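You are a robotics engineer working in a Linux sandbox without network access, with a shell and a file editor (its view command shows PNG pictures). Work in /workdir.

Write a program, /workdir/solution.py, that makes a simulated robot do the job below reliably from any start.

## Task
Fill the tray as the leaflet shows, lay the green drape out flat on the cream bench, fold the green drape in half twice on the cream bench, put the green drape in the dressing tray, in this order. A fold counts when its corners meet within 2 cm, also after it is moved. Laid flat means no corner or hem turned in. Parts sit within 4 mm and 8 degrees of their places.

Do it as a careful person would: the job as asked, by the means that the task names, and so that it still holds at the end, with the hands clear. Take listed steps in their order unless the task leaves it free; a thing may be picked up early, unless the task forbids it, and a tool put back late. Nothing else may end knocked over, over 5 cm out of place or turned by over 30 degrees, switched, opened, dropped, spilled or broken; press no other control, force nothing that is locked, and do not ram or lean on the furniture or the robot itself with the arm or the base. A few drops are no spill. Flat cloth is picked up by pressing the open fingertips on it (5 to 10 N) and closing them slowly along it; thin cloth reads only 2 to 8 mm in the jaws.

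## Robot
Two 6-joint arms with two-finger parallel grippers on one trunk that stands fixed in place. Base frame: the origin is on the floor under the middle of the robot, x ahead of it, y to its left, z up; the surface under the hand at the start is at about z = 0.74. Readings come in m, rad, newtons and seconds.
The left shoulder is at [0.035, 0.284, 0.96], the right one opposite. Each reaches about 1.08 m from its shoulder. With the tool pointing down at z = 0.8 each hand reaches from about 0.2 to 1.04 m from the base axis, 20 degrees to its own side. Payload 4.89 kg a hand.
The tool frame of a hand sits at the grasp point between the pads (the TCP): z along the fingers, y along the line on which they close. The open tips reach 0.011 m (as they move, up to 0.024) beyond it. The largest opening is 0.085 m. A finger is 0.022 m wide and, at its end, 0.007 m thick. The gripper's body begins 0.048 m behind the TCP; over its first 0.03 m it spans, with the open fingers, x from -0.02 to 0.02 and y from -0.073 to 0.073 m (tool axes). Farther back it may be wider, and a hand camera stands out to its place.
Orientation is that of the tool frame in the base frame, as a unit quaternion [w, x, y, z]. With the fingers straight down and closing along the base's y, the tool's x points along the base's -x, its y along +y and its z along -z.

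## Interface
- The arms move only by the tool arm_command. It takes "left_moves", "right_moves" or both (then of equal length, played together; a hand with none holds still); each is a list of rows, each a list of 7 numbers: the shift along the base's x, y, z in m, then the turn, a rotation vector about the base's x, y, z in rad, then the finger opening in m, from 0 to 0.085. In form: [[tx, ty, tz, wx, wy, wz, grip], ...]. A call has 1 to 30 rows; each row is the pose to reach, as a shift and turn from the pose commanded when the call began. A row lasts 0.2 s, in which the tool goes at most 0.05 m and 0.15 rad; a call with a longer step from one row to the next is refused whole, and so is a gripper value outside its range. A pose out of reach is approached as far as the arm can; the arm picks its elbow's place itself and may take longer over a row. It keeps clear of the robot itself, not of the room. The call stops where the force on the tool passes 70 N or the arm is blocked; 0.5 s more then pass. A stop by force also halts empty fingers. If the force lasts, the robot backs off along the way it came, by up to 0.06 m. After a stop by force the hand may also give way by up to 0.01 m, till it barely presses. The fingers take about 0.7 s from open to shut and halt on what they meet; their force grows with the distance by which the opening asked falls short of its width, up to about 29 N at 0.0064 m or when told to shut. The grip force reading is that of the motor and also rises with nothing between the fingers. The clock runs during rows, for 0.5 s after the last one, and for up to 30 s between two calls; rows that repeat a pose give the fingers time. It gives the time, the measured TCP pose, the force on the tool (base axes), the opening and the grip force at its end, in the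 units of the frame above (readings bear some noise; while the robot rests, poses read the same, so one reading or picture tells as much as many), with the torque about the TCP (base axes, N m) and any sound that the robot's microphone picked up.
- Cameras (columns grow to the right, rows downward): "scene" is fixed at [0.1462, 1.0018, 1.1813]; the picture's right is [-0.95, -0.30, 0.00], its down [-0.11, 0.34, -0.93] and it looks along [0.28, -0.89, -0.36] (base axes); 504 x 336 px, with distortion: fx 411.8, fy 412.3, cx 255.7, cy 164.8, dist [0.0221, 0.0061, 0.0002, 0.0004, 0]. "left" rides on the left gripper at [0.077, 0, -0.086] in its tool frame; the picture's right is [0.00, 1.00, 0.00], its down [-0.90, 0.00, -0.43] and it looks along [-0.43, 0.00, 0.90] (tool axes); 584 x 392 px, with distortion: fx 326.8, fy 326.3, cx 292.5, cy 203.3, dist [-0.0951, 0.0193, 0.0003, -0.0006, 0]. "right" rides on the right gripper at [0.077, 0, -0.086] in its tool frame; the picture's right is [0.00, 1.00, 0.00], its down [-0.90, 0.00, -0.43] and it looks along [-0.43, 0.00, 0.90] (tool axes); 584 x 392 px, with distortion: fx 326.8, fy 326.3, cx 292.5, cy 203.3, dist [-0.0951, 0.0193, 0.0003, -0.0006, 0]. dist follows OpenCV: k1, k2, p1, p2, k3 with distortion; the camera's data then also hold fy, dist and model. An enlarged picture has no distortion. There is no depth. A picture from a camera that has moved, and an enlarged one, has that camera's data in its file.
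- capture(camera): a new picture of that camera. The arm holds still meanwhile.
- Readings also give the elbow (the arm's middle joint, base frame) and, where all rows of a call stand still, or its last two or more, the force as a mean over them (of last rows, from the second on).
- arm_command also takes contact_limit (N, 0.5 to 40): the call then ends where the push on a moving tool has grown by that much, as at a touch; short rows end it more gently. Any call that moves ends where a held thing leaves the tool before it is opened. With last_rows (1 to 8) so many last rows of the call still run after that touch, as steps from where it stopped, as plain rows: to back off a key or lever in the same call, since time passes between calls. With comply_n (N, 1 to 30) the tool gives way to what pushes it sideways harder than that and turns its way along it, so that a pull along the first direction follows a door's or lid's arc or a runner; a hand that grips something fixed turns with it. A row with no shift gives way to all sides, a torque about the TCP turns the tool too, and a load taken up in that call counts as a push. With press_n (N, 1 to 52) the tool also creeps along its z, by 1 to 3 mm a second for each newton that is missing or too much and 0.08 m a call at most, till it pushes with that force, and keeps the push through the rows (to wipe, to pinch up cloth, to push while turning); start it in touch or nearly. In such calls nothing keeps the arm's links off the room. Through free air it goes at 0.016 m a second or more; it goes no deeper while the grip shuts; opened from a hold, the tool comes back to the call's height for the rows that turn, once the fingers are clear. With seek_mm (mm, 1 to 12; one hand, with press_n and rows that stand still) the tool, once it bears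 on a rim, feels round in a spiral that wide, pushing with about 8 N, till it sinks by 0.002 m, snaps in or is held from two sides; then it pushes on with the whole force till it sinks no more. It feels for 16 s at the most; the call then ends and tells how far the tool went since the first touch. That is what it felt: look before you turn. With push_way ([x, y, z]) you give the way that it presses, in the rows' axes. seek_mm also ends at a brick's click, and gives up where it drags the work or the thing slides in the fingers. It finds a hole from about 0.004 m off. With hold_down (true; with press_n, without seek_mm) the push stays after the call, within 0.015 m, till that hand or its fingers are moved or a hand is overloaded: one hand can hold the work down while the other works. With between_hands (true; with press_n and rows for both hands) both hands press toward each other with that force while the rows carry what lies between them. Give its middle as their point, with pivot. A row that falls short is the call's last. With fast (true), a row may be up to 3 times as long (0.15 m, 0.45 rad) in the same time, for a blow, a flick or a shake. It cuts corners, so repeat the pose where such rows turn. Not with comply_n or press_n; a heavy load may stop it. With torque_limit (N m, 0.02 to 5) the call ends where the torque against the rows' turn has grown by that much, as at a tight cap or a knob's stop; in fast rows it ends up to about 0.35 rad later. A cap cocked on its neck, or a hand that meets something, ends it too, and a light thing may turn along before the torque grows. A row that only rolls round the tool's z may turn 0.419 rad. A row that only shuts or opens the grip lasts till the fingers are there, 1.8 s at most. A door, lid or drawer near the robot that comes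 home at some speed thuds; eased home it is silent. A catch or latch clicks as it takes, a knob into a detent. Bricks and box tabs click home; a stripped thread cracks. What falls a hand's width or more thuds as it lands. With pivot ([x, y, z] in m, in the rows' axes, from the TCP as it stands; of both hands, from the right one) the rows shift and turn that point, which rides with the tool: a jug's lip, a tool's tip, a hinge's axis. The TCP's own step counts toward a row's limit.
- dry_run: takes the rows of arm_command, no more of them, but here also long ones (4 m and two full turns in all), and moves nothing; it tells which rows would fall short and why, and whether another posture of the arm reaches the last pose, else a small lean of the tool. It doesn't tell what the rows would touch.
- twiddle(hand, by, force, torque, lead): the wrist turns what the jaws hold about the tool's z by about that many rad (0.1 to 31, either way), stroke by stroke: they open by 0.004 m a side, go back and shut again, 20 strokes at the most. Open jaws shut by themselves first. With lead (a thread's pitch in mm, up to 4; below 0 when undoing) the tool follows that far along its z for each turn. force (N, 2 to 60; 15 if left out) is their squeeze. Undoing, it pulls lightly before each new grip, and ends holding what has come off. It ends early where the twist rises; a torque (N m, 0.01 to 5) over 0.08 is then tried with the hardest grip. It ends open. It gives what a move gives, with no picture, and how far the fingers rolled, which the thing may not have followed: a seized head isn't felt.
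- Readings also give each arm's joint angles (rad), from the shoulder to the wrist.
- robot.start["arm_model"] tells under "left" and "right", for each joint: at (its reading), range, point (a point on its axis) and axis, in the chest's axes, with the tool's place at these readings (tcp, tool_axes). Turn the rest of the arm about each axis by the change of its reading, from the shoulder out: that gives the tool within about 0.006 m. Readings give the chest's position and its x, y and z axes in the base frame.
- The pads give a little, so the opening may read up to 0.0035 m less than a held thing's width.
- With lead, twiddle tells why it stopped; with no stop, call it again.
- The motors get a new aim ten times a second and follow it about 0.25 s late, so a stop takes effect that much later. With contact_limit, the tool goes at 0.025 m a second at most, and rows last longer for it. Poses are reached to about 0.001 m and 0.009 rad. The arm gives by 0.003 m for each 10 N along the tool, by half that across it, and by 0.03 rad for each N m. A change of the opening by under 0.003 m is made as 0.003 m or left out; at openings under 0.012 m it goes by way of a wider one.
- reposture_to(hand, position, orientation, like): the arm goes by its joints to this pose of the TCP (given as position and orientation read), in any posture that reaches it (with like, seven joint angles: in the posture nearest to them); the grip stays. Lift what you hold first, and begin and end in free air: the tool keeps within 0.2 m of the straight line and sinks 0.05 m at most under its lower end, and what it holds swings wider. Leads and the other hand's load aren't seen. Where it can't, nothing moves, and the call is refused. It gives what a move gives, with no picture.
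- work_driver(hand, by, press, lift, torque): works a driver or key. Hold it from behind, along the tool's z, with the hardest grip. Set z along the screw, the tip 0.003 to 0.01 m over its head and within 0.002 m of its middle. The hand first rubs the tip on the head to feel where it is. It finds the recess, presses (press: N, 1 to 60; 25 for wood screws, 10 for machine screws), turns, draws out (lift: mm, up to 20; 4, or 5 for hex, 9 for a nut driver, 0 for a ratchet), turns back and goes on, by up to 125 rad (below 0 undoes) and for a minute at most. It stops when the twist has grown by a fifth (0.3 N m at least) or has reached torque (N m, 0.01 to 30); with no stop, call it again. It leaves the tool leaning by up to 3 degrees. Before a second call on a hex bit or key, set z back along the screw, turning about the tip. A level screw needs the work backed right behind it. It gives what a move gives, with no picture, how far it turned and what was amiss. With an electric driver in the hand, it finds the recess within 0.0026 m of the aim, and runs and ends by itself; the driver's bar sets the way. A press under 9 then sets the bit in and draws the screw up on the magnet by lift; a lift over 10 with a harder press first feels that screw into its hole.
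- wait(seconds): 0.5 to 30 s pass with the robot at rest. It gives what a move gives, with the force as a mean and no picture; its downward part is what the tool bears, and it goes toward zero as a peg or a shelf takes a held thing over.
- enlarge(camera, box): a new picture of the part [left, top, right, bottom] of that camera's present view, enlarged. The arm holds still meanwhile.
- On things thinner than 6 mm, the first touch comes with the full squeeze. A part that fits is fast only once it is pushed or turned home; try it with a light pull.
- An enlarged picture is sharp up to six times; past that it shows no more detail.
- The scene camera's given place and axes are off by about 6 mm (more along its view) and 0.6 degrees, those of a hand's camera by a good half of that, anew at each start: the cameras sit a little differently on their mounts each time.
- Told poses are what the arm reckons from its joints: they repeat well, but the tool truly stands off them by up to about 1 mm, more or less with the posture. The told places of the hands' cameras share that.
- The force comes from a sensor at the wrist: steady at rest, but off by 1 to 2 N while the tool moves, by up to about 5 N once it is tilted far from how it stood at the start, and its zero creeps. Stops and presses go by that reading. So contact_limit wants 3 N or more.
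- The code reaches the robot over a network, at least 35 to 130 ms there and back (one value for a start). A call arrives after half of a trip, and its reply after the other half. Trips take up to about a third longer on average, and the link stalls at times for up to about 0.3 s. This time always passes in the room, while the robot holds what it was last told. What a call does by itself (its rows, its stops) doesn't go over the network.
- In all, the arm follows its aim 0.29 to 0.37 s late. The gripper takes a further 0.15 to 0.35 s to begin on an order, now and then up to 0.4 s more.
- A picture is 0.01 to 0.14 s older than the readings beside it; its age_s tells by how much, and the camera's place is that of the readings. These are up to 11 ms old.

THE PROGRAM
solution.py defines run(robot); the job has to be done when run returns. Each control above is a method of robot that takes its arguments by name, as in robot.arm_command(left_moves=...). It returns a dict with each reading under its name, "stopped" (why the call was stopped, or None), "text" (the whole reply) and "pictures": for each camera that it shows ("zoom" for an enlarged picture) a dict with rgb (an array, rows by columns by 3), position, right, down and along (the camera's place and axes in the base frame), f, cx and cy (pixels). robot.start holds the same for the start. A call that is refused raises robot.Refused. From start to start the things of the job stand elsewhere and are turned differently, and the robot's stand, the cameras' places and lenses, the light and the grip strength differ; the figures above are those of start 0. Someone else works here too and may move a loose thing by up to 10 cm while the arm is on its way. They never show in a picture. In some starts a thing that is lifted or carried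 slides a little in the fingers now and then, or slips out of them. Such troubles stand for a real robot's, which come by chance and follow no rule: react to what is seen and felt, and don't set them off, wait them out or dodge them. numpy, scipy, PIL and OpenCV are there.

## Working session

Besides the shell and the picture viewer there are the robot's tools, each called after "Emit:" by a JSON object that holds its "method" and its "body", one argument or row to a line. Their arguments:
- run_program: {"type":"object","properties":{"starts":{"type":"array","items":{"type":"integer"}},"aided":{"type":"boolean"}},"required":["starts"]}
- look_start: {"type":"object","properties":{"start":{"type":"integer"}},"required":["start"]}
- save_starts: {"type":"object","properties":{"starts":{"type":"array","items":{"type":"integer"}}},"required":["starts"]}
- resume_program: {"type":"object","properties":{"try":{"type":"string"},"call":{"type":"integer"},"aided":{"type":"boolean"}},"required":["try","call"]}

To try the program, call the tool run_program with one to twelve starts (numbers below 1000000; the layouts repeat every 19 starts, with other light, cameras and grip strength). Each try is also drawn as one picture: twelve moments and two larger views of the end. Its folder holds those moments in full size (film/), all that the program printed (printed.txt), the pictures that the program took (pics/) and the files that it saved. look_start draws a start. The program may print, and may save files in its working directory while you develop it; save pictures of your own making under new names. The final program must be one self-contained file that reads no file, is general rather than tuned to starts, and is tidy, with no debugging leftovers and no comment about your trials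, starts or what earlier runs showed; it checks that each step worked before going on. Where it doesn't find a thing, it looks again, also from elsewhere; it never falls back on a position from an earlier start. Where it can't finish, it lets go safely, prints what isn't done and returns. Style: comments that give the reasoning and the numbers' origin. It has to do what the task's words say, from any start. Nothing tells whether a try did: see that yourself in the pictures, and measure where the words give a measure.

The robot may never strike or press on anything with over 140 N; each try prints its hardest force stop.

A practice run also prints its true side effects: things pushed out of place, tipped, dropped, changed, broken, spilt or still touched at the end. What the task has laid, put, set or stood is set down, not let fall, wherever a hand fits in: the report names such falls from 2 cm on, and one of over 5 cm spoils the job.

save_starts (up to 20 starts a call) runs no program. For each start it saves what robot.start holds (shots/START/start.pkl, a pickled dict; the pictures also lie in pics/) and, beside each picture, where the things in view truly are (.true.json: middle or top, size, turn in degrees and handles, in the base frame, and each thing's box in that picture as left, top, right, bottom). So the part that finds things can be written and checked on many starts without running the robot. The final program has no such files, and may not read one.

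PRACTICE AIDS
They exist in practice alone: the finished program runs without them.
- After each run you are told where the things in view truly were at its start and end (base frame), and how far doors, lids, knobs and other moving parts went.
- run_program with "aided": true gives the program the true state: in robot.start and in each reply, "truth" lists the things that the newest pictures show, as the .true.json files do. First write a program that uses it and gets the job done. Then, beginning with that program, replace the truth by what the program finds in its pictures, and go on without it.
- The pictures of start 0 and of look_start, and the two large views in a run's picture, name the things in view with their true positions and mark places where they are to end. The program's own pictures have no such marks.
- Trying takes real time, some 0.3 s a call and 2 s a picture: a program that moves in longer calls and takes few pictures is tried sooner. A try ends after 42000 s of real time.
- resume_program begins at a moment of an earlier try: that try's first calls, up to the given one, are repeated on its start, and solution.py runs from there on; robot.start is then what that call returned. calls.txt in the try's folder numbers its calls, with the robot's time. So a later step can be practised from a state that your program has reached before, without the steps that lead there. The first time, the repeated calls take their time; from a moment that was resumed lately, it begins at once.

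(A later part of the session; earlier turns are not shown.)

View /workdir/out/a.png

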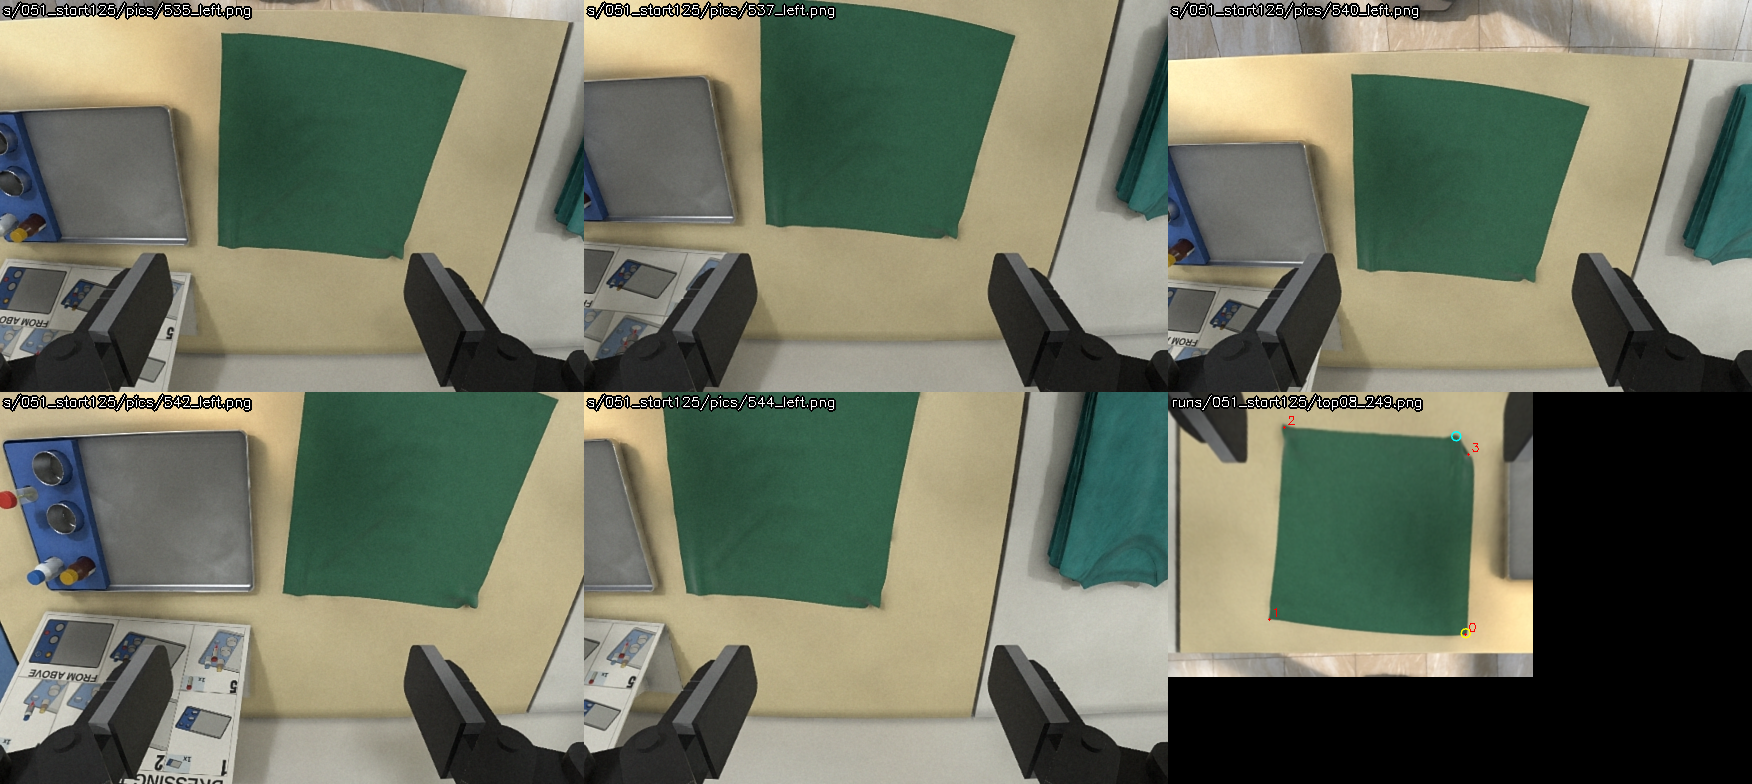

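```bash
cd /workdir; ls; ls src dev; wc -l src/*.py; cat src/10_core.py
```

```text
dev
out
pics
runs
shots
solution.py
src
start0
dev:
base.py
batchA.py
build.sh
c2.py
cam.py
close.py
crop.py
e1.py
e10.py
e11.py
e12.py
e13.py
e14.py
e15.py
e16.py
e17.py
e18.py
e2.py
e3.py
e4.py
e5.py
e6.py
e7.py
e8.py
e9.py
last.py
leaf.py
lib.py
mont.py
probe.py
rounds.py
show.py
show2.py
skip.py
sol_030.py
sol_031.py
sol_032.py
src_032
t1.py
t10.py
t11.py
t12.py
t13.py
t14.py
t15.py
t16.py
t17.py
t18.py
t19.py
t2.py
t20.py
t21.py
t22.py
t3.py
t4.py
t5.py
t6.py
t7.py
t8.py
t9.py
tk.py
tops.py
tops.sh
track.py
x_50.py
x_50_mid.py
x_50_s.py
x_dry.py
x_fold2.py
x_pack.py
x_scoop.py
x_steps.py
x_tent.py
xb.sh
xs.sh

src:
10_core.py
20_parts.py
30_fill.py
40_outline.py
50_drape.py
90_run.py
  396 src/10_core.py
   93 src/20_parts.py
  167 src/30_fill.py
  155 src/40_outline.py
  470 src/50_drape.py
   23 src/90_run.py
 1304 total
"""Fill the dressing tray, spread the green drape, fold it twice and put it in the tray.

Everything is found with the two hand cameras; the scene camera stands too far off.
Lengths are in metres, angles in degrees, places in the robot's base frame.
"""
import re
from collections import namedtuple

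import cv2
import numpy as np
from scipy.ndimage import gaussian_filter1d, maximum_filter1d
from scipy.optimize import least_squares
from scipy.spatial.transform import Rotation

HANDS = ('left', 'right')
BENCH = 0.74                # height of the bench top
OPEN = 0.085                # widest opening of the fingers
TIP = 0.023                 # the nearly shut fingertips reach this far beyond the TCP
HALF_FINGER = 0.011
CAMERA = np.array([0.077, 0, -0.086])       # a hand camera's place in the tool frame


class Snag(Exception):
    """A step did not go as planned: look again and try anew."""


class GiveUp(Exception):
    """The job cannot be finished."""


# ---------------------------------------------------------------- geometry

def unit(v):
    return np.asarray(v, float) / np.linalg.norm(v)


def heading(v):
    return np.degrees(np.arctan2(v[1], v[0]))


def toward(angle):
    return np.array([np.cos(np.radians(angle)), np.sin(np.radians(angle))])


def turned(v, angle):
    c, s = toward(angle)
    return np.asarray(v, float) @ np.array([[c, s], [-s, c]])


def distance(a, b):
    return np.linalg.norm(np.subtract(a, b), axis=-1)


def wrapped(angle):
    return (angle + 180) % 360 - 180


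def off_segment(points, a, b):
    """How far points lie from the stretch between a and b."""
    along = np.clip((points - a) @ (b - a) / max((b - a) @ (b - a), 1e-9), 0, 1)
    return distance(points, a + np.multiply.outer(along, b - a))


# A pose is [x, y, z, yaw, tilt x, tilt y, opening]. At yaw 0 the fingers close along y and
# the camera is on the robot's side; the tilt is the way in which the fingertips lean.
# Blending these numbers never turns the wrist the long way round, past its stop.
YAW, TILT, GRIP = 3, slice(4, 6), 6
FINGERS_DOWN = Rotation.from_quat([0, 1, 0, 0])


def pose(xy, z, yaw=0, tilt=(0, 0), grip=0):
    return np.array([xy[0], xy[1], z, yaw, tilt[0], tilt[1], grip], float)


def changed(p, xy=None, z=None, rise=0, grip=None):
    return pose(p[:2] if xy is None else xy, (p[2] if z is None else z) + rise, p[YAW], p[TILT],
                p[GRIP] if grip is None else grip)


def attitude(p):
    lean = Rotation.from_rotvec(np.radians([p[5], -p[4], 0]))
    return lean * Rotation.from_euler('z', p[YAW], degrees=True) * FINGERS_DOWN


# From the arm model: each arm's first axis, 0.242 from the TCP back to the wrist, and the
# wrist's two offsets. Upper arm and forearm span 0.817; 0.80 keeps the elbow a little bent.
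ARM_BASE = {'left': np.array([0.06, 0.42, 0.96]), 'right': np.array([0.06, -0.42, 0.96])}


def reachable(hand, p, spare=0):
    fingers = attitude(p).apply([0, 0, 1])
    wrist = p[:3] - 0.242 * fingers - ARM_BASE[hand]
    aside = np.degrees(np.arcsin(min(1, 0.134 / np.hypot(*wrist[:2]))))
    normal = np.append(toward(heading(wrist) + 90 + (aside if hand == 'left' else -aside)), 0)
    span = wrist + 0.1 * unit(np.cross(normal, fingers))
    return np.linalg.norm(span - normal * (span @ normal)) < 0.80 - spare


def leaned(hand, p):
    """The pose, with the fingers leaning outward as far as the reach demands."""
    outward = unit(p[:2] - ARM_BASE[hand][:2])
    for lean in range(0, 71, 2):
        q = pose(p, p[2], p[YAW], p[TILT] + lean * outward, p[GRIP])
        if reachable(hand, q):
            return q
    raise Snag(f'{np.round(p[:3], 2)} is out of reach of the {hand} hand')


def fingertips(p):
    """Where the fingertips meet a level top: from 10 degrees of pitch on, with one edge only."""
    axes = attitude(p)
    edge = np.clip(-axes.apply([1, 0, 0])[2] / np.sin(np.radians(10)), -1, 1)
    return p[:3] + axes.apply([edge * HALF_FINGER, 0, TIP])


def by_tips(p):
    """The pose that has its fingertips where p has its TCP."""
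    q = p.copy()
    q[:3] += p[:3] - fingertips(p)
    return q


def tilted_about(p, tilt, point):
    """The pose with that much more tilt, turned about a point given in the tool frame."""
    q = p.copy()
    q[TILT] += tilt
    q[:3] += attitude(p).apply(point) - attitude(q).apply(point)
    return q


def at_tips(p):
    """The pose with the middle of its fingertips, at the height of their lowest edge, for the TCP."""
    return changed(p, p[:3] + attitude(p).apply([0, 0, TIP]), fingertips(p)[2])


def tips_at(hand, p):
    """The reverse, leaning as far as the reach demands, and with the wrist clear of the trunk."""
    p = p.copy()
    p[4] = min(p[4], np.degrees((p[0] - 0.335) / 0.265))
    p[TILT] = leaned(hand, 2 * p - at_tips(p))[TILT]
    return 2 * p - at_tips(p)


# ---------------------------------------------------------------- the arms

class Arms:
    """Moves the hands through absolute poses and keeps the latest readings."""

    def __init__(self, robot):
        self.robot = robot
        self.state = robot.start
        self.aim = {hand: self.measured(hand) for hand in HANDS}

    def width(self, hand):
        return self.state[hand + '_grip_width']

    def load(self, hand):
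        return np.array([self.state[hand + '_ft_force'], self.state[hand + '_ft_torque']])

    def measured(self, hand):
        w, *vector = self.state[hand + '_orientation']
        axes = Rotation.from_quat([*vector, w])
        fingers = axes.apply([0, 0, 1])
        tilt = np.degrees(np.arccos(np.clip(-fingers[2], -1, 1))) * toward(heading(fingers))
        upright = (attitude(pose((0, 0), 0, 0, tilt)) * FINGERS_DOWN.inv()).inv() * axes
        place = self.state[hand + '_position']
        return pose(place, place[2], heading(upright.apply([-1, 0, 0])), tilt,
                    min(OPEN, self.width(hand)))

    def _rows(self, paths, step, turn=0.14):
        """Cut the legs of the paths, which run in step, into rows that the robot accepts."""
        legs = np.array([[self.aim[h]] + [leaned(h, p) for p in paths[h]] for h in paths])
        rows = []
        for a, b in zip(legs.swapaxes(0, 1), legs.swapaxes(0, 1)[1:]):
            swing = np.radians(np.linalg.norm((b - a)[:, YAW:GRIP], axis=1).max())
            count = max(distance(a[:, :3], b[:, :3]).max() / step, swing / turn, 1)
            rows += list(np.linspace(a, b, int(np.ceil(count - 1e-6)) + 1)[1:])
        return np.array(rows)

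    def _relative(self, hands, rows):
        moves = {}
        for i, hand in enumerate(hands):
            now = self.aim[hand]
            moves[hand + '_moves'] = [
                [*(p[:3] - now[:3]).tolist(),
                 *(attitude(p) * attitude(now).inv()).as_rotvec().tolist(),
                 float(np.clip(p[GRIP], 0, OPEN))] for p in rows[:, i]]
        return moves

    def can(self, paths):
        """Whether the arms can follow these paths without meeting a stop or each other."""
        try:
            rows = self._rows(paths, step=0.3, turn=0.8)
            return 'short' not in self.robot.dry_run(**self._relative(paths, rows))['text']
        except (Snag, self.robot.Refused):
            return False

    def move(self, paths, step=0.045, hold=None, **options):
        """Follow the paths, `step` a row. True if a touch (contact_limit) ended the move.

        `hold` is the least opening that still means that the load is in the fingers."""
        rows = self._rows(paths, step)
        while len(rows):
            part, rows = rows[:30], rows[30:]
            self.state = self.robot.arm_command(**self._relative(paths, part), **options)
            stop = self.state['stopped']
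            short = re.search(r'out of reach.*?row (\d+)', self.state['text'])
            for i, hand in enumerate(paths):
                self.aim[hand] = part[int(short[1]) - 1 if short else -1, i].copy()
                if not short:
                    self._settle(hand, bool(stop) or 'press_n' in options)
            if short:
                self._step_back(paths)
                raise Snag('an arm cannot get there')
            if hold is not None and min(map(self.width, paths)) < hold:
                raise Snag('the load slipped out of the fingers')
            if stop and 'left the tool' in stop:
                # Cloth that settles in the jaws is taken for a lost load: carry on from there.
                done = int(re.search(r'row (\d+)', stop)[1])
                rest = np.concatenate([part[min(done, len(part) - 1):], rows])
                rows = self._rows({h: rest[:, i] for i, h in enumerate(paths)}, 0.045)
            elif stop and 'as much as was asked' in stop:
                return True
            elif stop and 'seek_mm' not in options:
                raise Snag('the arm was stopped: ' + stop)
        return False

    def _settle(self, hand, interrupted):
        """After a stop or a press the robot aims at where it is, not at the last row."""
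        aim, real = self.aim[hand], self.measured(hand)
        if interrupted or distance(aim[:3], real[:3]) > 0.0015:
            aim[:3] = real[:3]
        if (attitude(aim) * attitude(real).inv()).magnitude() > 0.012:
            aim[:GRIP] = real[:GRIP]

    def _step_back(self, hands):
        """Bring an aim that is out of reach back to where the hand is."""
        back = np.array([[changed(self.measured(h), grip=self.aim[h][GRIP]) for h in hands]])
        self.state = self.robot.arm_command(**self._relative(hands, back), fast=True)
        self.aim.update(zip(hands, back[0]))

    def go(self, hand, *poses, **options):
        return self.move({hand: poses}, **options)

    def rise(self, hands, height, **options):
        """Straight up to at least that height."""
        low = [h for h in hands if self.aim[h][2] < height - 0.002]
        if low:
            self.move({h: [changed(self.aim[h], z=height)] for h in low}, **options)

    def grip(self, hands, opening, rows=1, **options):
        self.move({h: [changed(self.aim[h], grip=g)
                       for g in np.linspace(self.aim[h][GRIP], opening, rows + 1)[1:]]
                   for h in hands}, **options)


# ---------------------------------------------------------------- the cameras

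class Patch:
    """A picture laid onto a level plane; its first axis runs along x, its second along y."""

    def __init__(self, picture, low, high, z, pixel):
        self.low, self.pixel = np.asarray(low, float), pixel
        axes = [np.arange(a, b, pixel) for a, b in zip(low, high)]
        self.xy = np.stack(np.meshgrid(*axes, indexing='ij'), -1)
        where = picture.pixels(self.xy, z).astype(np.float32)
        self.rgb = cv2.remap(picture.rgb, where, None, cv2.INTER_LINEAR)
        self.seen = cv2.remap(picture.clear, where, None, cv2.INTER_NEAREST) > 0
        # Red and blue against green, as logarithms: shade leaves them nearly as they are, and
        # taking away the bench's own values removes the colour cast. The 4 tames dark noise.
        logs = np.log(self.rgb + 4)
        self.tint = logs[..., ::2] - logs[..., 1:2] - picture.eye.bench_tint

    def index(self, xy):
        return tuple(np.clip(np.int32(np.round((xy - self.low) / self.pixel)), 0,
                             np.subtract(self.seen.shape, 1)).T)

    def like(self, colour):
        """1 where the colour (tint, and its spread) is seen, falling to 0 elsewhere."""
        tint, spread = colour
        return np.exp(-np.sum(((self.tint - tint) / spread) ** 4, -1)) * self.seen

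    def outlines(self, mask):
        """The borders of a mask's blobs, largest first, each running anticlockwise."""
        found, _ = cv2.findContours(mask.astype(np.uint8), cv2.RETR_EXTERNAL, cv2.CHAIN_APPROX_NONE)
        found = sorted(found, key=cv2.contourArea, reverse=True)
        return [self.low + c[:, 0, ::-1] * self.pixel for c in found]


class Picture:
    def __init__(self, eye, shot, opening):
        self.eye, self.shot = eye, shot
        self.rgb = cv2.GaussianBlur(shot['rgb'].astype(np.float32), (0, 0), 0.6)
        # Blank out the robot's own fingers, a little generously. These are the columns
        # (from the middle) and rows of one finger; its tip moves 2.65 px for each mm of opening.
        self.clear = np.ones(self.rgb.shape[:2], np.uint8)
        inner = 1325 * opening - 8
        finger = np.array([[inner, 246], [inner + 50, 246], [inner + 125, 325], [320, 345],
                           [320, 400], [inner + 15, 400], [inner, 320]])
        for side in (-1, 1):
            cv2.fillPoly(self.clear, [np.int32(finger * [side, 1] + [shot['cx'], 0])], 0)

    def place(self, mount=None):
        """The camera's true place and axes, given its error (turn, shift) on the mount."""
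        mount = self.eye.mount if mount is None else mount
        axes = np.array([self.shot[k] for k in ('right', 'down', 'along')], float)
        return (self.shot['position'] + mount[3:] @ axes,
                Rotation.from_rotvec(mount[:3]).as_matrix() @ axes)

    def pixels(self, xy, z, mount=None):
        origin, axes = self.place(mount)
        local = (xy - origin[:2]) @ axes[:, :2].T + (z - origin[2]) * axes[:, 2]
        x, y = np.clip(np.moveaxis(local[..., :2] / np.maximum(local[..., 2:], 1e-3), -1, 0), -2, 2)
        k1, k2, p1, p2, k3 = self.shot['dist']
        r2 = x * x + y * y
        radial = 1 + r2 * (k1 + r2 * (k2 + r2 * k3))
        u = x * radial + 2 * p1 * x * y + p2 * (r2 + 2 * x * x)
        v = y * radial + 2 * p2 * x * y + p1 * (r2 + 2 * y * y)
        return np.stack([self.shot['f'] * u + self.shot['cx'],
                         self.shot['fy'] * v + self.shot['cy']], -1)

    def around(self, xy, half, z, pixel):
        return Patch(self, np.subtract(xy, half), np.add(xy, half), z, pixel)


class Eye:
    """A hand's camera, with what has been learnt of its mount and its colour cast."""

    def __init__(self, arms, hand):
        self.arms, self.hand = arms, hand
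        self.mount = np.zeros(6)
        self.bench_tint = np.zeros(2)

    def look(self):
        shot = self.arms.robot.capture(camera=self.hand)['pictures'][self.hand]
        return Picture(self, shot, self.arms.width(self.hand))

    def look_from(self, xy, z, yaw=0, pitch=0):
        """Take the camera to that place, with the fingers open, and look."""
        p = pose(xy, z, yaw, pitch * toward(yaw), OPEN)
        p[:3] -= attitude(p).apply(CAMERA)
        self.arms.go(self.hand, p)
        return self.look()

    def learn_cast(self, picture):
        """The bench fills a good third of the space where it can stand, and is the yellowest there."""
        self.bench_tint = np.zeros(2)
        patch = Patch(picture, (0.56, -0.47), (1.0, 0.5), BENCH, 0.005)
        tint = patch.tint[patch.seen]
        yellow = tint[:, 0] - tint[:, 1]
        self.bench_tint = np.median(tint[np.abs(yellow - np.percentile(yellow, 85)) < 0.08], 0)

    def learn_mount(self, sightings, pattern, z):
        """Fit the mount to a rigid pattern that was seen from several sides.

        Each sighting is (picture, indices into the pattern, where they seemed to be).
        Gives the pattern's place and turn."""
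        seen = [(pic, pattern[which], pic.pixels(xy, z)) for pic, which, xy in sightings]
        # The mount is off by about 0.35 degrees and 3.5 mm; a sighting by 0.3 px.
        doubt = np.array([0.006] * 3 + [0.0035] * 3 + [1, 1, 45])
        first = np.r_[np.zeros(6), np.mean(sightings[0][2] - seen[0][1], 0), 0]

        def misfit(v):
            errors = [pic.pixels(v[6:8] + turned(points, v[8]), z, v[:6]) - at
                      for pic, points, at in seen]
            return np.r_[np.concatenate(errors).ravel() / 0.3, (v - first) / doubt]

        fit = least_squares(misfit, first, x_scale=doubt, loss='soft_l1', f_scale=2)
        self.mount = fit.x[:6]
        return fit.x[6:8], fit.x[8]


def band_pass(image, fine, coarse):
    image = image.astype(np.float32)
    return cv2.GaussianBlur(image, (0, 0), fine) - cv2.GaussianBlur(image, (0, 0), coarse)


def match_round(picture, guess, z, radius, depth, leeway, feature, hollow=False):
    """Find an upright cylinder, or a hole, whose top is at height z, to a fraction of a mm.

    Its outline as seen from this camera is matched to the edges of feature(patch).
    Gives its centre and the step that the feature makes across the outline."""
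    pixel, half = 0.0003, radius + 0.014
    origin, _ = picture.place()
    grid = picture.around(guess, half, z, pixel).xy
    discs = []
    for below in np.linspace(0, depth, 6):
        shrink = (origin[2] - z) / (origin[2] - z + below)
        discs.append(distance(grid, origin[:2] + (guess - origin[:2]) * shrink) < radius * shrink)
    # A hole shows its wall, and its floor where top and bottom overlap; a solid shows its side.
    shape = discs[0] * (0.4 + 0.6 * discs[-1]) if hollow else np.any(discs, 0)
    kernel = band_pass(shape, 2, 6)
    patch = picture.around(guess, half + leeway, z, pixel)
    score = cv2.matchTemplate(feature(patch).astype(np.float32), kernel, cv2.TM_CCORR)
    best = np.unravel_index(score.argmax(), score.shape)
    return patch.xy[best] + half, score.max() / np.sum(kernel * shape)
```

```bash
cd /workdir; cat src/20_parts.py src/30_fill.py
```

```text
# ---------------------------------------------------------------- the tray and the parts

# Colours as (tint, spread), with the bench at tint 0.
STEEL = (-0.08, 0.26), (0.25, 0.18)
INSERT_BLUE = (-0.41, 0.70), (0.18, 0.14)
CAP_BLUE = (-0.62, 0.72), (0.32, 0.25)
CAP_YELLOW = (0.15, -1.2), (0.22, 0.65)
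CAP_RED = (0.95, 0.05), (0.45, 0.25)

# The tray is 0.27 by 0.40 and 0.022 high, with a floor 0.004 thick. Places in it are taken
# from its middle: the insert fills its right third, and the drape goes beside that.
TRAY_HALF = np.array([0.135, 0.2])
TRAY_TOP, TRAY_FLOOR = BENCH + 0.022, BENCH + 0.004
INSERT_MIDDLE, INSERT_SIZE = np.array([0, -0.135]), np.array([0.262, 0.122])
DRAPE_PLACE = np.array([0, 0.06])

# A part is recognised by its top: the colour, radius and depth of its cap, or a pot's inside.
# `grasp` is the TCP's height over its foot: the pads take the straight wall near the top.
Part = namedtuple('Part', 'name colour top_radius top_depth radius height grasp hole')
PARTS = [       # in the leaflet's order, each with the hole that the leaflet gives it
    Part('first gallipot', STEEL, 0.0255, 0, 0.025, 0.040, 0.042, (-0.008, -0.112)),
    Part('second gallipot', STEEL, 0.0255, 0, 0.025, 0.040, 0.042, (-0.088, -0.112)),
    Part('iodine vial', CAP_YELLOW, 0.011, 0.012, 0.016, 0.078, 0.055, (0.082, -0.105)),
    Part('spirit vial', CAP_BLUE, 0.011, 0.012, 0.016, 0.078, 0.055, (0.082, -0.165)),
    Part('suture tube', CAP_RED, 0.013, 0.012, 0.013, 0.077, 0.055, (-0.048, -0.172)),
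]
HOLES = np.array([part.hole for part in PARTS])
HOVER = BENCH + 0.135       # a TCP at this height has its fingertips 35 mm over the vials


class Tray:
    def __init__(self, middle, yaw):
        self.middle, self.yaw = middle, yaw

    def at(self, xy):
        return self.middle + turned(xy, self.yaw)

    def gap(self, xy):
        """How far outside the tray's rim these points are; below 0 inside it."""
        return np.max(np.abs(turned(xy - self.middle, -self.yaw)) - TRAY_HALF, -1)


def find_insert(picture):
    """The tray's place to some 5 mm, from the outline of its blue insert."""
    patch = Patch(picture, (0.3, -0.75), (1.15, 0.1), TRAY_TOP, 0.002)
    mask = cv2.morphologyEx((patch.like(INSERT_BLUE) > 0.3).astype(np.uint8), cv2.MORPH_CLOSE,
                            np.ones((3, 3)))
    for outline in patch.outlines(mask)[:4]:
        middle, size, angle = cv2.minAreaRect(outline.astype(np.float32))
        if np.abs(sorted(size, reverse=True) - INSERT_SIZE).max() < 0.025:
            yaw = (angle + (90 if size[0] > size[1] else 0)) % 180 - 90
            return Tray(middle - turned(INSERT_MIDDLE, yaw), yaw)
    return None


def find_hole(picture, part, guess, leeway):
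    def not_insert(patch):
        blue = patch.rgb[..., 2] - patch.rgb[..., 0]
        return np.clip(1 - blue / max(np.percentile(blue, 70), 1), 0, 1)

    xy, step = match_round(picture, guess, TRAY_TOP, part.radius + 0.0012, TRAY_TOP - TRAY_FLOOR,
                           leeway, not_insert, hollow=True)
    return xy if step > 0.3 else None


def find_top(picture, part, guess, leeway, foot=BENCH):
    xy, step = match_round(picture, guess, foot + part.height, part.top_radius, part.top_depth,
                           leeway, lambda patch: patch.like(part.colour))
    return xy if step > 0.45 else None


def find_discs(patch, part, allowed):
    """Where a survey shows that part's top: a disc of its colour with none of it around."""
    reach = int((part.top_radius + 0.012) / patch.pixel)
    away = np.hypot(*np.mgrid[-reach:reach + 1, -reach:reach + 1]) * patch.pixel
    disc, ring = away < part.top_radius - 0.001, away > part.top_radius + 0.004
    score = cv2.filter2D(patch.like(part.colour), -1, disc / disc.sum() - ring / ring.sum())
    score[~allowed] = 0
    found = []
    while score.max() > 0.55:
        found.append(patch.xy[np.unravel_index(score.argmax(), score.shape)])
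        score[distance(patch.xy, found[-1]) < 0.04] = 0
    return found


def find_front(picture, guess_y):
    """The x of the bench's front edge: the nearest line behind which all is cream."""
    patch = Patch(picture, (0.3, guess_y - 0.25), (0.7, guess_y + 0.45), BENCH, 0.001)
    cream = patch.like(((0, 0), (0.08, 0.09))).sum(1) / np.maximum(patch.seen.sum(1), 1)
    rising = gaussian_filter1d(cream, 2, order=1)
    return patch.xy[np.argmax(rising > 0.6 * rising.max()) + 2, 0, 0]


class Bench:
    """The robot at its work place: the arms, their cameras, and where bench and tray are."""

    def __init__(self, robot):
        self.arms = Arms(robot)
        self.eyes = {hand: Eye(self.arms, hand) for hand in HANDS}
        self.tray = None
        self.front = None

    def park(self, hand):
        """Out of the other hand's way and view."""
        self.arms.rise([hand], HOVER)
        place = (0.5, 0.55) if hand == 'left' else (0.5, self.tray.middle[1] - 0.12)
        self.arms.go(hand, pose(place, 1.05, grip=OPEN))

    def find_tray(self):
        self.arms.rise(['right'], HOVER)
        eye = self.eyes['right']
        for place in ((0.5, -0.33), (0.4, -0.2), (0.4, -0.5), (0.62, -0.33)):
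            picture = eye.look_from(place, 1.3)
            if self.front is None:
                eye.learn_cast(picture)
            self.tray = find_insert(picture)
            if self.tray:
                return picture
        raise Snag('the tray is not to be seen')

    def learn_right_camera(self, overview):
        """The holes leave 1 mm of play, less than the camera is off: fit it to those holes."""
        eye, sightings = self.eyes['right'], []
        pictures = [eye.look_from(self.tray.at(INSERT_MIDDLE) - 0.11 * toward(yaw), 1.016, yaw)
                    for yaw in (-80, 0, 90)]
        for picture in pictures + [overview]:
            holes = [find_hole(picture, part, self.tray.at(part.hole), 0.018) for part in PARTS]
            which = [i for i, hole in enumerate(holes) if hole is not None]
            if len(which) >= 3:
                sightings.append((picture, which, np.array([holes[i] for i in which])))
        if len(sightings) < 3:
            raise Snag('the holes of the insert are not to be seen')
        self.tray = Tray(*eye.learn_mount(sightings, HOLES, TRAY_TOP))
        for picture, which, _ in sightings:
            i = which[0]
            hole = find_hole(picture, PARTS[i], self.tray.at(HOLES[i]), 0.018)
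            if hole is None or distance(hole, self.tray.at(HOLES[i])) > 0.003:
                eye.mount = np.zeros(6)
                raise Snag('the views of the tray disagree')

    def survey(self, shift=(0, 0)):
        """A picture of the tray and the strip of bench around it."""
        self.arms.rise(['right'], HOVER)
        place = self.tray.middle + [-0.2, 0.05] + shift
        return self.eyes['right'].look_from(place, 1.28, pitch=-15)

    def get_bearings(self):
        self.park('left')
        self.learn_right_camera(self.find_tray())
        self.front = find_front(self.survey(), self.tray.middle[1])


class Filler:
    """Puts the five parts into the insert with the right hand."""

    def __init__(self, bench):
        self.bench, self.arms, self.eye = bench, bench.arms, bench.eyes['right']
        self.placed = []
        self.others = []        # (xy, top height) of what stands about, from the latest survey

    def standing(self, picture, part):
        tray, front = self.bench.tray, self.bench.front
        # The leaflet, which pictures the same parts, begins 0.43 behind the front edge.
        patch = Patch(picture, (front - 0.04, tray.middle[1] - 0.42),
                      (front + 0.42, tray.middle[1] + 0.6), BENCH + part.height, 0.0015)
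        x = patch.xy[..., 0]
        return find_discs(patch, part, (tray.gap(patch.xy) > 0) & (x > front) & (x < front + 0.39))

    def locate(self, part):
        for shift in ((0, 0), (0.1, 0.15), (0.1, -0.15)):
            picture = self.bench.survey(shift)
            found = self.standing(picture, part)
            if found:
                self.others = [(xy, BENCH + kind.height) for kind in PARTS[1:]
                               for xy in self.standing(picture, kind) if distance(xy, found[0]) > 0.02]
                self.others += [(self.bench.tray.at(p.hole), TRAY_FLOOR + p.height) for p in self.placed]
                return found[0]
        raise Snag(f'the {part.name} is not to be seen')

    def roomiest_yaw(self, xy):
        """The yaw at which the open fingers keep clear of the rim and of other parts."""
        def room(yaw):
            fingers = xy + np.outer([-0.05, 0.05], toward(yaw + 90))
            gaps = [distance(fingers, other).min() - 0.025 for other, _ in self.others]
            return min(0.025, np.abs(self.bench.tray.gap(fingers)).min(), *gaps)
        return max((0, 30, -30, 60, -60, 90), key=room)

    def pick(self, part, xy):
        hover = pose(xy, HOVER, self.roomiest_yaw(xy), grip=2 * part.radius + 0.024)
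        for _ in range(3):
            self.arms.go('right', changed(hover, xy))
            seen = find_top(self.eye.look(), part, xy, 0.025)
            if seen is None:
                raise Snag(f'the {part.name} is not where it was')
            xy, error = seen, distance(seen, xy)
            if error < 0.006:
                break
        if self.arms.go('right', changed(hover, xy, rise=-0.01), changed(hover, xy, BENCH + part.grasp),
                        step=0.02, contact_limit=8):
            raise Snag(f'something is in the way at the {part.name}')
        self.arms.grip(['right'], 0)
        if abs(self.arms.width('right') - 2 * part.radius) > 0.0035:
            self.let_go(part)
            raise Snag(f'the fingers missed the {part.name}')

    def carry(self, part, xy):
        """To that place, 2 cm over whatever is on the way and no higher, in case it slips."""
        start = self.arms.aim['right']
        tops = [top for other, top in self.others if off_segment(other, start[:2], xy) < 0.07]
        z = max(tops + [TRAY_TOP]) + 0.02 + part.grasp
        self.arms.go('right', changed(start, z=max(z, start[2])), pose(xy, z), hold=part.radius)

    def lower(self, part, xy, ground):
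        """Down till it touches; gives how far its foot then is over the ground."""
        self.arms.go('right', pose(xy, ground + part.grasp - 0.004), step=0.005, contact_limit=5,
                     hold=part.radius)
        return self.arms.aim['right'][2] - part.grasp - ground

    def let_go(self, part):
        self.arms.grip(['right'], 2 * part.radius + 0.016)
        self.arms.rise(['right'], HOVER)

    def insert(self, part):
        """Gives the hole's place, or None if the part could not be got into it."""
        hole = self.bench.tray.at(part.hole)
        # From a little beyond the hole the camera sees it past the part's foot.
        self.carry(part, hole + [0.045 if part.colour == STEEL else 0.03, 0])
        hole = find_hole(self.eye.look(), part, hole, 0.01)
        if hole is None:
            return None
        above = self.arms.aim['right']
        self.arms.go('right', changed(above, hole), pose(hole, TRAY_TOP + part.grasp + 0.015),
                     step=0.03, hold=part.radius)
        if self.lower(part, hole, TRAY_FLOOR) > 0.008:
            self.arms.go('right', *[self.arms.aim['right']] * 3, press_n=10, seek_mm=4, hold=part.radius)
            if self.arms.aim['right'][2] - part.grasp > TRAY_TOP - 0.004:
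                return None
        return hole

    def seated(self, picture, part, hole):
        patch = picture.around(hole, part.top_radius, TRAY_FLOOR + part.height, 0.0005)
        top = (distance(patch.xy, hole) < part.top_radius - 0.003) & patch.seen
        return top.any() and patch.like(part.colour)[top].mean() > 0.5

    def place(self, part):
        home = self.locate(part)
        self.pick(part, home)
        hole = self.insert(part)
        if hole is None:
            self.carry(part, home)
            self.lower(part, home, BENCH)
            self.let_go(part)
            self.bench.find_tray()
            raise Snag(f'the {part.name} did not go into its hole')
        self.let_go(part)
        if not self.seated(self.eye.look_from(hole - [0.077, 0], 1.0), part, hole):
            raise Snag(f'the {part.name} does not sit in its hole')
        self.placed.append(part)
```

```bash
cd /workdir; cat src/40_outline.py; cat src/90_run.py
```

```text
# ---------------------------------------------------------------- seeing the drape

SIDE = 0.39                 # the drape is a square of this side
CLOTH = BENCH + 0.002

# `ahead` and `behind` are the straight edges that leave a corner anticlockwise and clockwise,
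# as vectors; `blunt` is how far the cloth falls short of the point where they would meet.
Corner = namedtuple('Corner', 'index xy angle blunt ahead behind')


def is_green(patch):
    return (patch.tint[..., 0] < -0.23) & (patch.tint[..., 1] < 0.3) & patch.seen


def fit_line(points):
    middle = points.mean(0)
    return middle, np.linalg.svd(points - middle, full_matrices=False)[2][0]


def crossing(a, b):
    along = np.linalg.lstsq(np.array([a[1], -b[1]]).T, b[0] - a[0], rcond=None)[0]
    return a[0] + along[0] * a[1]


class Outline:
    """The drape's border as seen from above, anticlockwise, with a point every 2 mm."""

    STEP = 0.002

    def __init__(self, patch):
        mask = cv2.morphologyEx(is_green(patch).astype(np.uint8), cv2.MORPH_OPEN, np.ones((3, 3)))
        blobs = patch.outlines(mask)
        self.area = cv2.contourArea(blobs[0].astype(np.float32)) if blobs else 0
        if self.area < 0.008:
            raise Snag('the drape is not to be seen')
        self.patch = patch
        raw = gaussian_filter1d(blobs[0], 1.5, axis=0, mode='wrap')
        raw = np.vstack([raw, raw[:1]])
        length = np.r_[0, np.cumsum(distance(raw[1:], raw[:-1]))]
        steps = np.arange(0, length[-1], self.STEP)
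        self.points = np.stack([np.interp(steps, length, raw[:, k]) for k in (0, 1)], -1)
        view = cv2.erode(patch.seen.astype(np.uint8), np.ones((7, 7)), borderValue=0)
        self.whole = bool(view[patch.index(blobs[0])].all())
        moments = cv2.moments(self.points.astype(np.float32))
        self.middle = np.array([moments['m10'], moments['m01']]) / moments['m00']

    def at(self, i):
        return self.points[np.asarray(i) % len(self.points)]

    def straight(self, i, sense):
        """For how many points the border runs on straight from point i. Hems are a bit wavy."""
        for count in range(8, len(self.points) // 2):
            run = self.at(i + sense * np.arange(2, count + 1))
            off = off_segment(run, run[0], run[-1])
            if off.max() > 0.002 + 0.015 * count * self.STEP:
                tail = max(count - 16, 0)
                return 2 + tail + int(off[tail:].argmax()) if off.argmax() >= tail else count
        return len(self.points) // 2

    def corners(self):
        """All the places where the border turns by roughly a right angle."""
        index = np.arange(len(self.points))
        turn = wrapped(heading((self.at(index + 12) - self.points).T)
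                       - heading((self.points - self.at(index - 12)).T))
        found = []
        for i in index[(turn > 55) & (turn == maximum_filter1d(turn, 21, mode='wrap'))]:
            counts = {sense: self.straight(i, sense) for sense in (1, -1)}
            lines = [fit_line(self.at(i + sense * np.arange(3, np.clip(count, 10, 28))))
                     for sense, count in counts.items()]
            xy = crossing(*lines)
            if distance(xy, self.points[i]) < 0.02:
                angle = (heading(lines[1][0] - xy) - heading(lines[0][0] - xy)) % 360
                found.append(Corner(i, xy, angle, distance(self.points, xy).min(),
                                    *[self.at(i + s * count) - xy for s, count in counts.items()]))
        return found

    def nearest(self, xy):
        return int(distance(self.points, xy).argmin())

    def inward(self, i, reach=20):
        """The way into the cloth at point i; at a corner, its bisector."""
        return turned(unit(self.at(i + reach) - self.at(i - reach)), 90)

    def roughness(self, xy):
        """How much the shade varies around a place: little where the cloth lies smooth."""
        shade = np.log(self.patch.rgb[..., 1] + 4)[distance(self.patch.xy, xy) < 0.02]
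        return shade.std()

    def box(self):
        """The corners of the four-sided figure that fits the border, from near right on."""
        rough = cv2.boxPoints(cv2.minAreaRect(self.points.astype(np.float32))).astype(float)
        rough = np.array(sorted(rough, key=lambda xy: heading(xy - rough.mean(0))))
        lines = []
        for a, b in zip(rough, np.roll(rough, -1, 0)):
            near = self.points[off_segment(self.points, a + (b - a) * 0.2, b - (b - a) * 0.2) < 0.025]
            if len(near) < 10:
                return rough
            lines.append(fit_line(near))
        return np.array([crossing(lines[i - 1], lines[i]) for i in range(4)])

    def tips(self):
        """The cloth's own corners, in the same order. Hems bulge, so they differ from the box's."""
        box = self.box()
        return np.array([self.points[np.argmax(self.points @ (xy - box.mean(0)))] for xy in box])

    def middle_line(self, *corners):
        """From the middle between the first two of these corners to that between the other two."""
        a, b = self.tips()[list(corners)].reshape(2, 2, 2).mean(1)
        line = a, unit(b - a)
        return [crossing(line, fit_line(self.points[distance(self.points, self.at(self.nearest(xy))) < 0.03]))
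                for xy in (a, b)]

    def shear(self):
        """How far the near side is shifted to the left of the far side."""
        near_right, far_right, far_left, near_left = self.tips()
        across = unit(far_left + near_left - far_right - near_right)
        return (near_right + near_left - far_right - far_left) @ across / 2

    def sides(self):
        """The lengths of the right, far, left and near side."""
        box = self.box()
        return distance(box, np.roll(box, -1, 0))

    def flaw(self):
        """How far the border and its four-sided figure stray from each other, at the most."""
        box = self.box()
        stray = np.min([off_segment(self.points, box[i - 1], box[i]) for i in range(4)], 0)
        return max(stray.max(), *(distance(self.points, corner).min() for corner in box))

    def is_box(self, depth, width, flaw):
        """Whether it is a neat rectangle; depth (along x) and width are each (least, most)."""
        sides = self.sides()
        return (depth[0] < sides[::2].min() and sides[::2].max() < depth[1]
                and width[0] < sides[1::2].min() and sides[1::2].max() < width[1] and self.flaw() < flaw)


def is_square(corner):
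    return abs(corner.angle - 90) < 22 and corner.blunt < 0.007


def bisector(corner):
    return unit(unit(corner.ahead) + unit(corner.behind))


def ranked(outline, corners):
    """True corners of the cloth first: they are square, sharp, straight-edged and smooth.

    Of these, one that points to the near right is the easiest to take."""
    def doubt(c):
        shorter = min(np.linalg.norm(c.ahead), np.linalg.norm(c.behind), 0.06)
        return (abs(c.angle - 90) / 20 + c.blunt / 0.002 - shorter / 0.04
                + outline.roughness(c.xy + 0.03 * bisector(c)) / 0.1 - 1.5 * bisector(c) @ toward(45))
    return sorted(corners, key=doubt)


def persist(step, tries, *args):
    for _ in range(tries):
        try:
            return step(*args)
        except Snag as snag:
            print('Trying again:', snag)
    raise GiveUp


def run(robot):
    bench = Bench(robot)
    persist(bench.get_bearings, 3)
    filler = Filler(bench)
    for part in PARTS:
        try:
            persist(filler.place, 2, part)
        except GiveUp:
            print('gave up', part.name)
    draper = Draper(bench)
    persist(draper.learn_left_camera, 3)
    draper.work()
```

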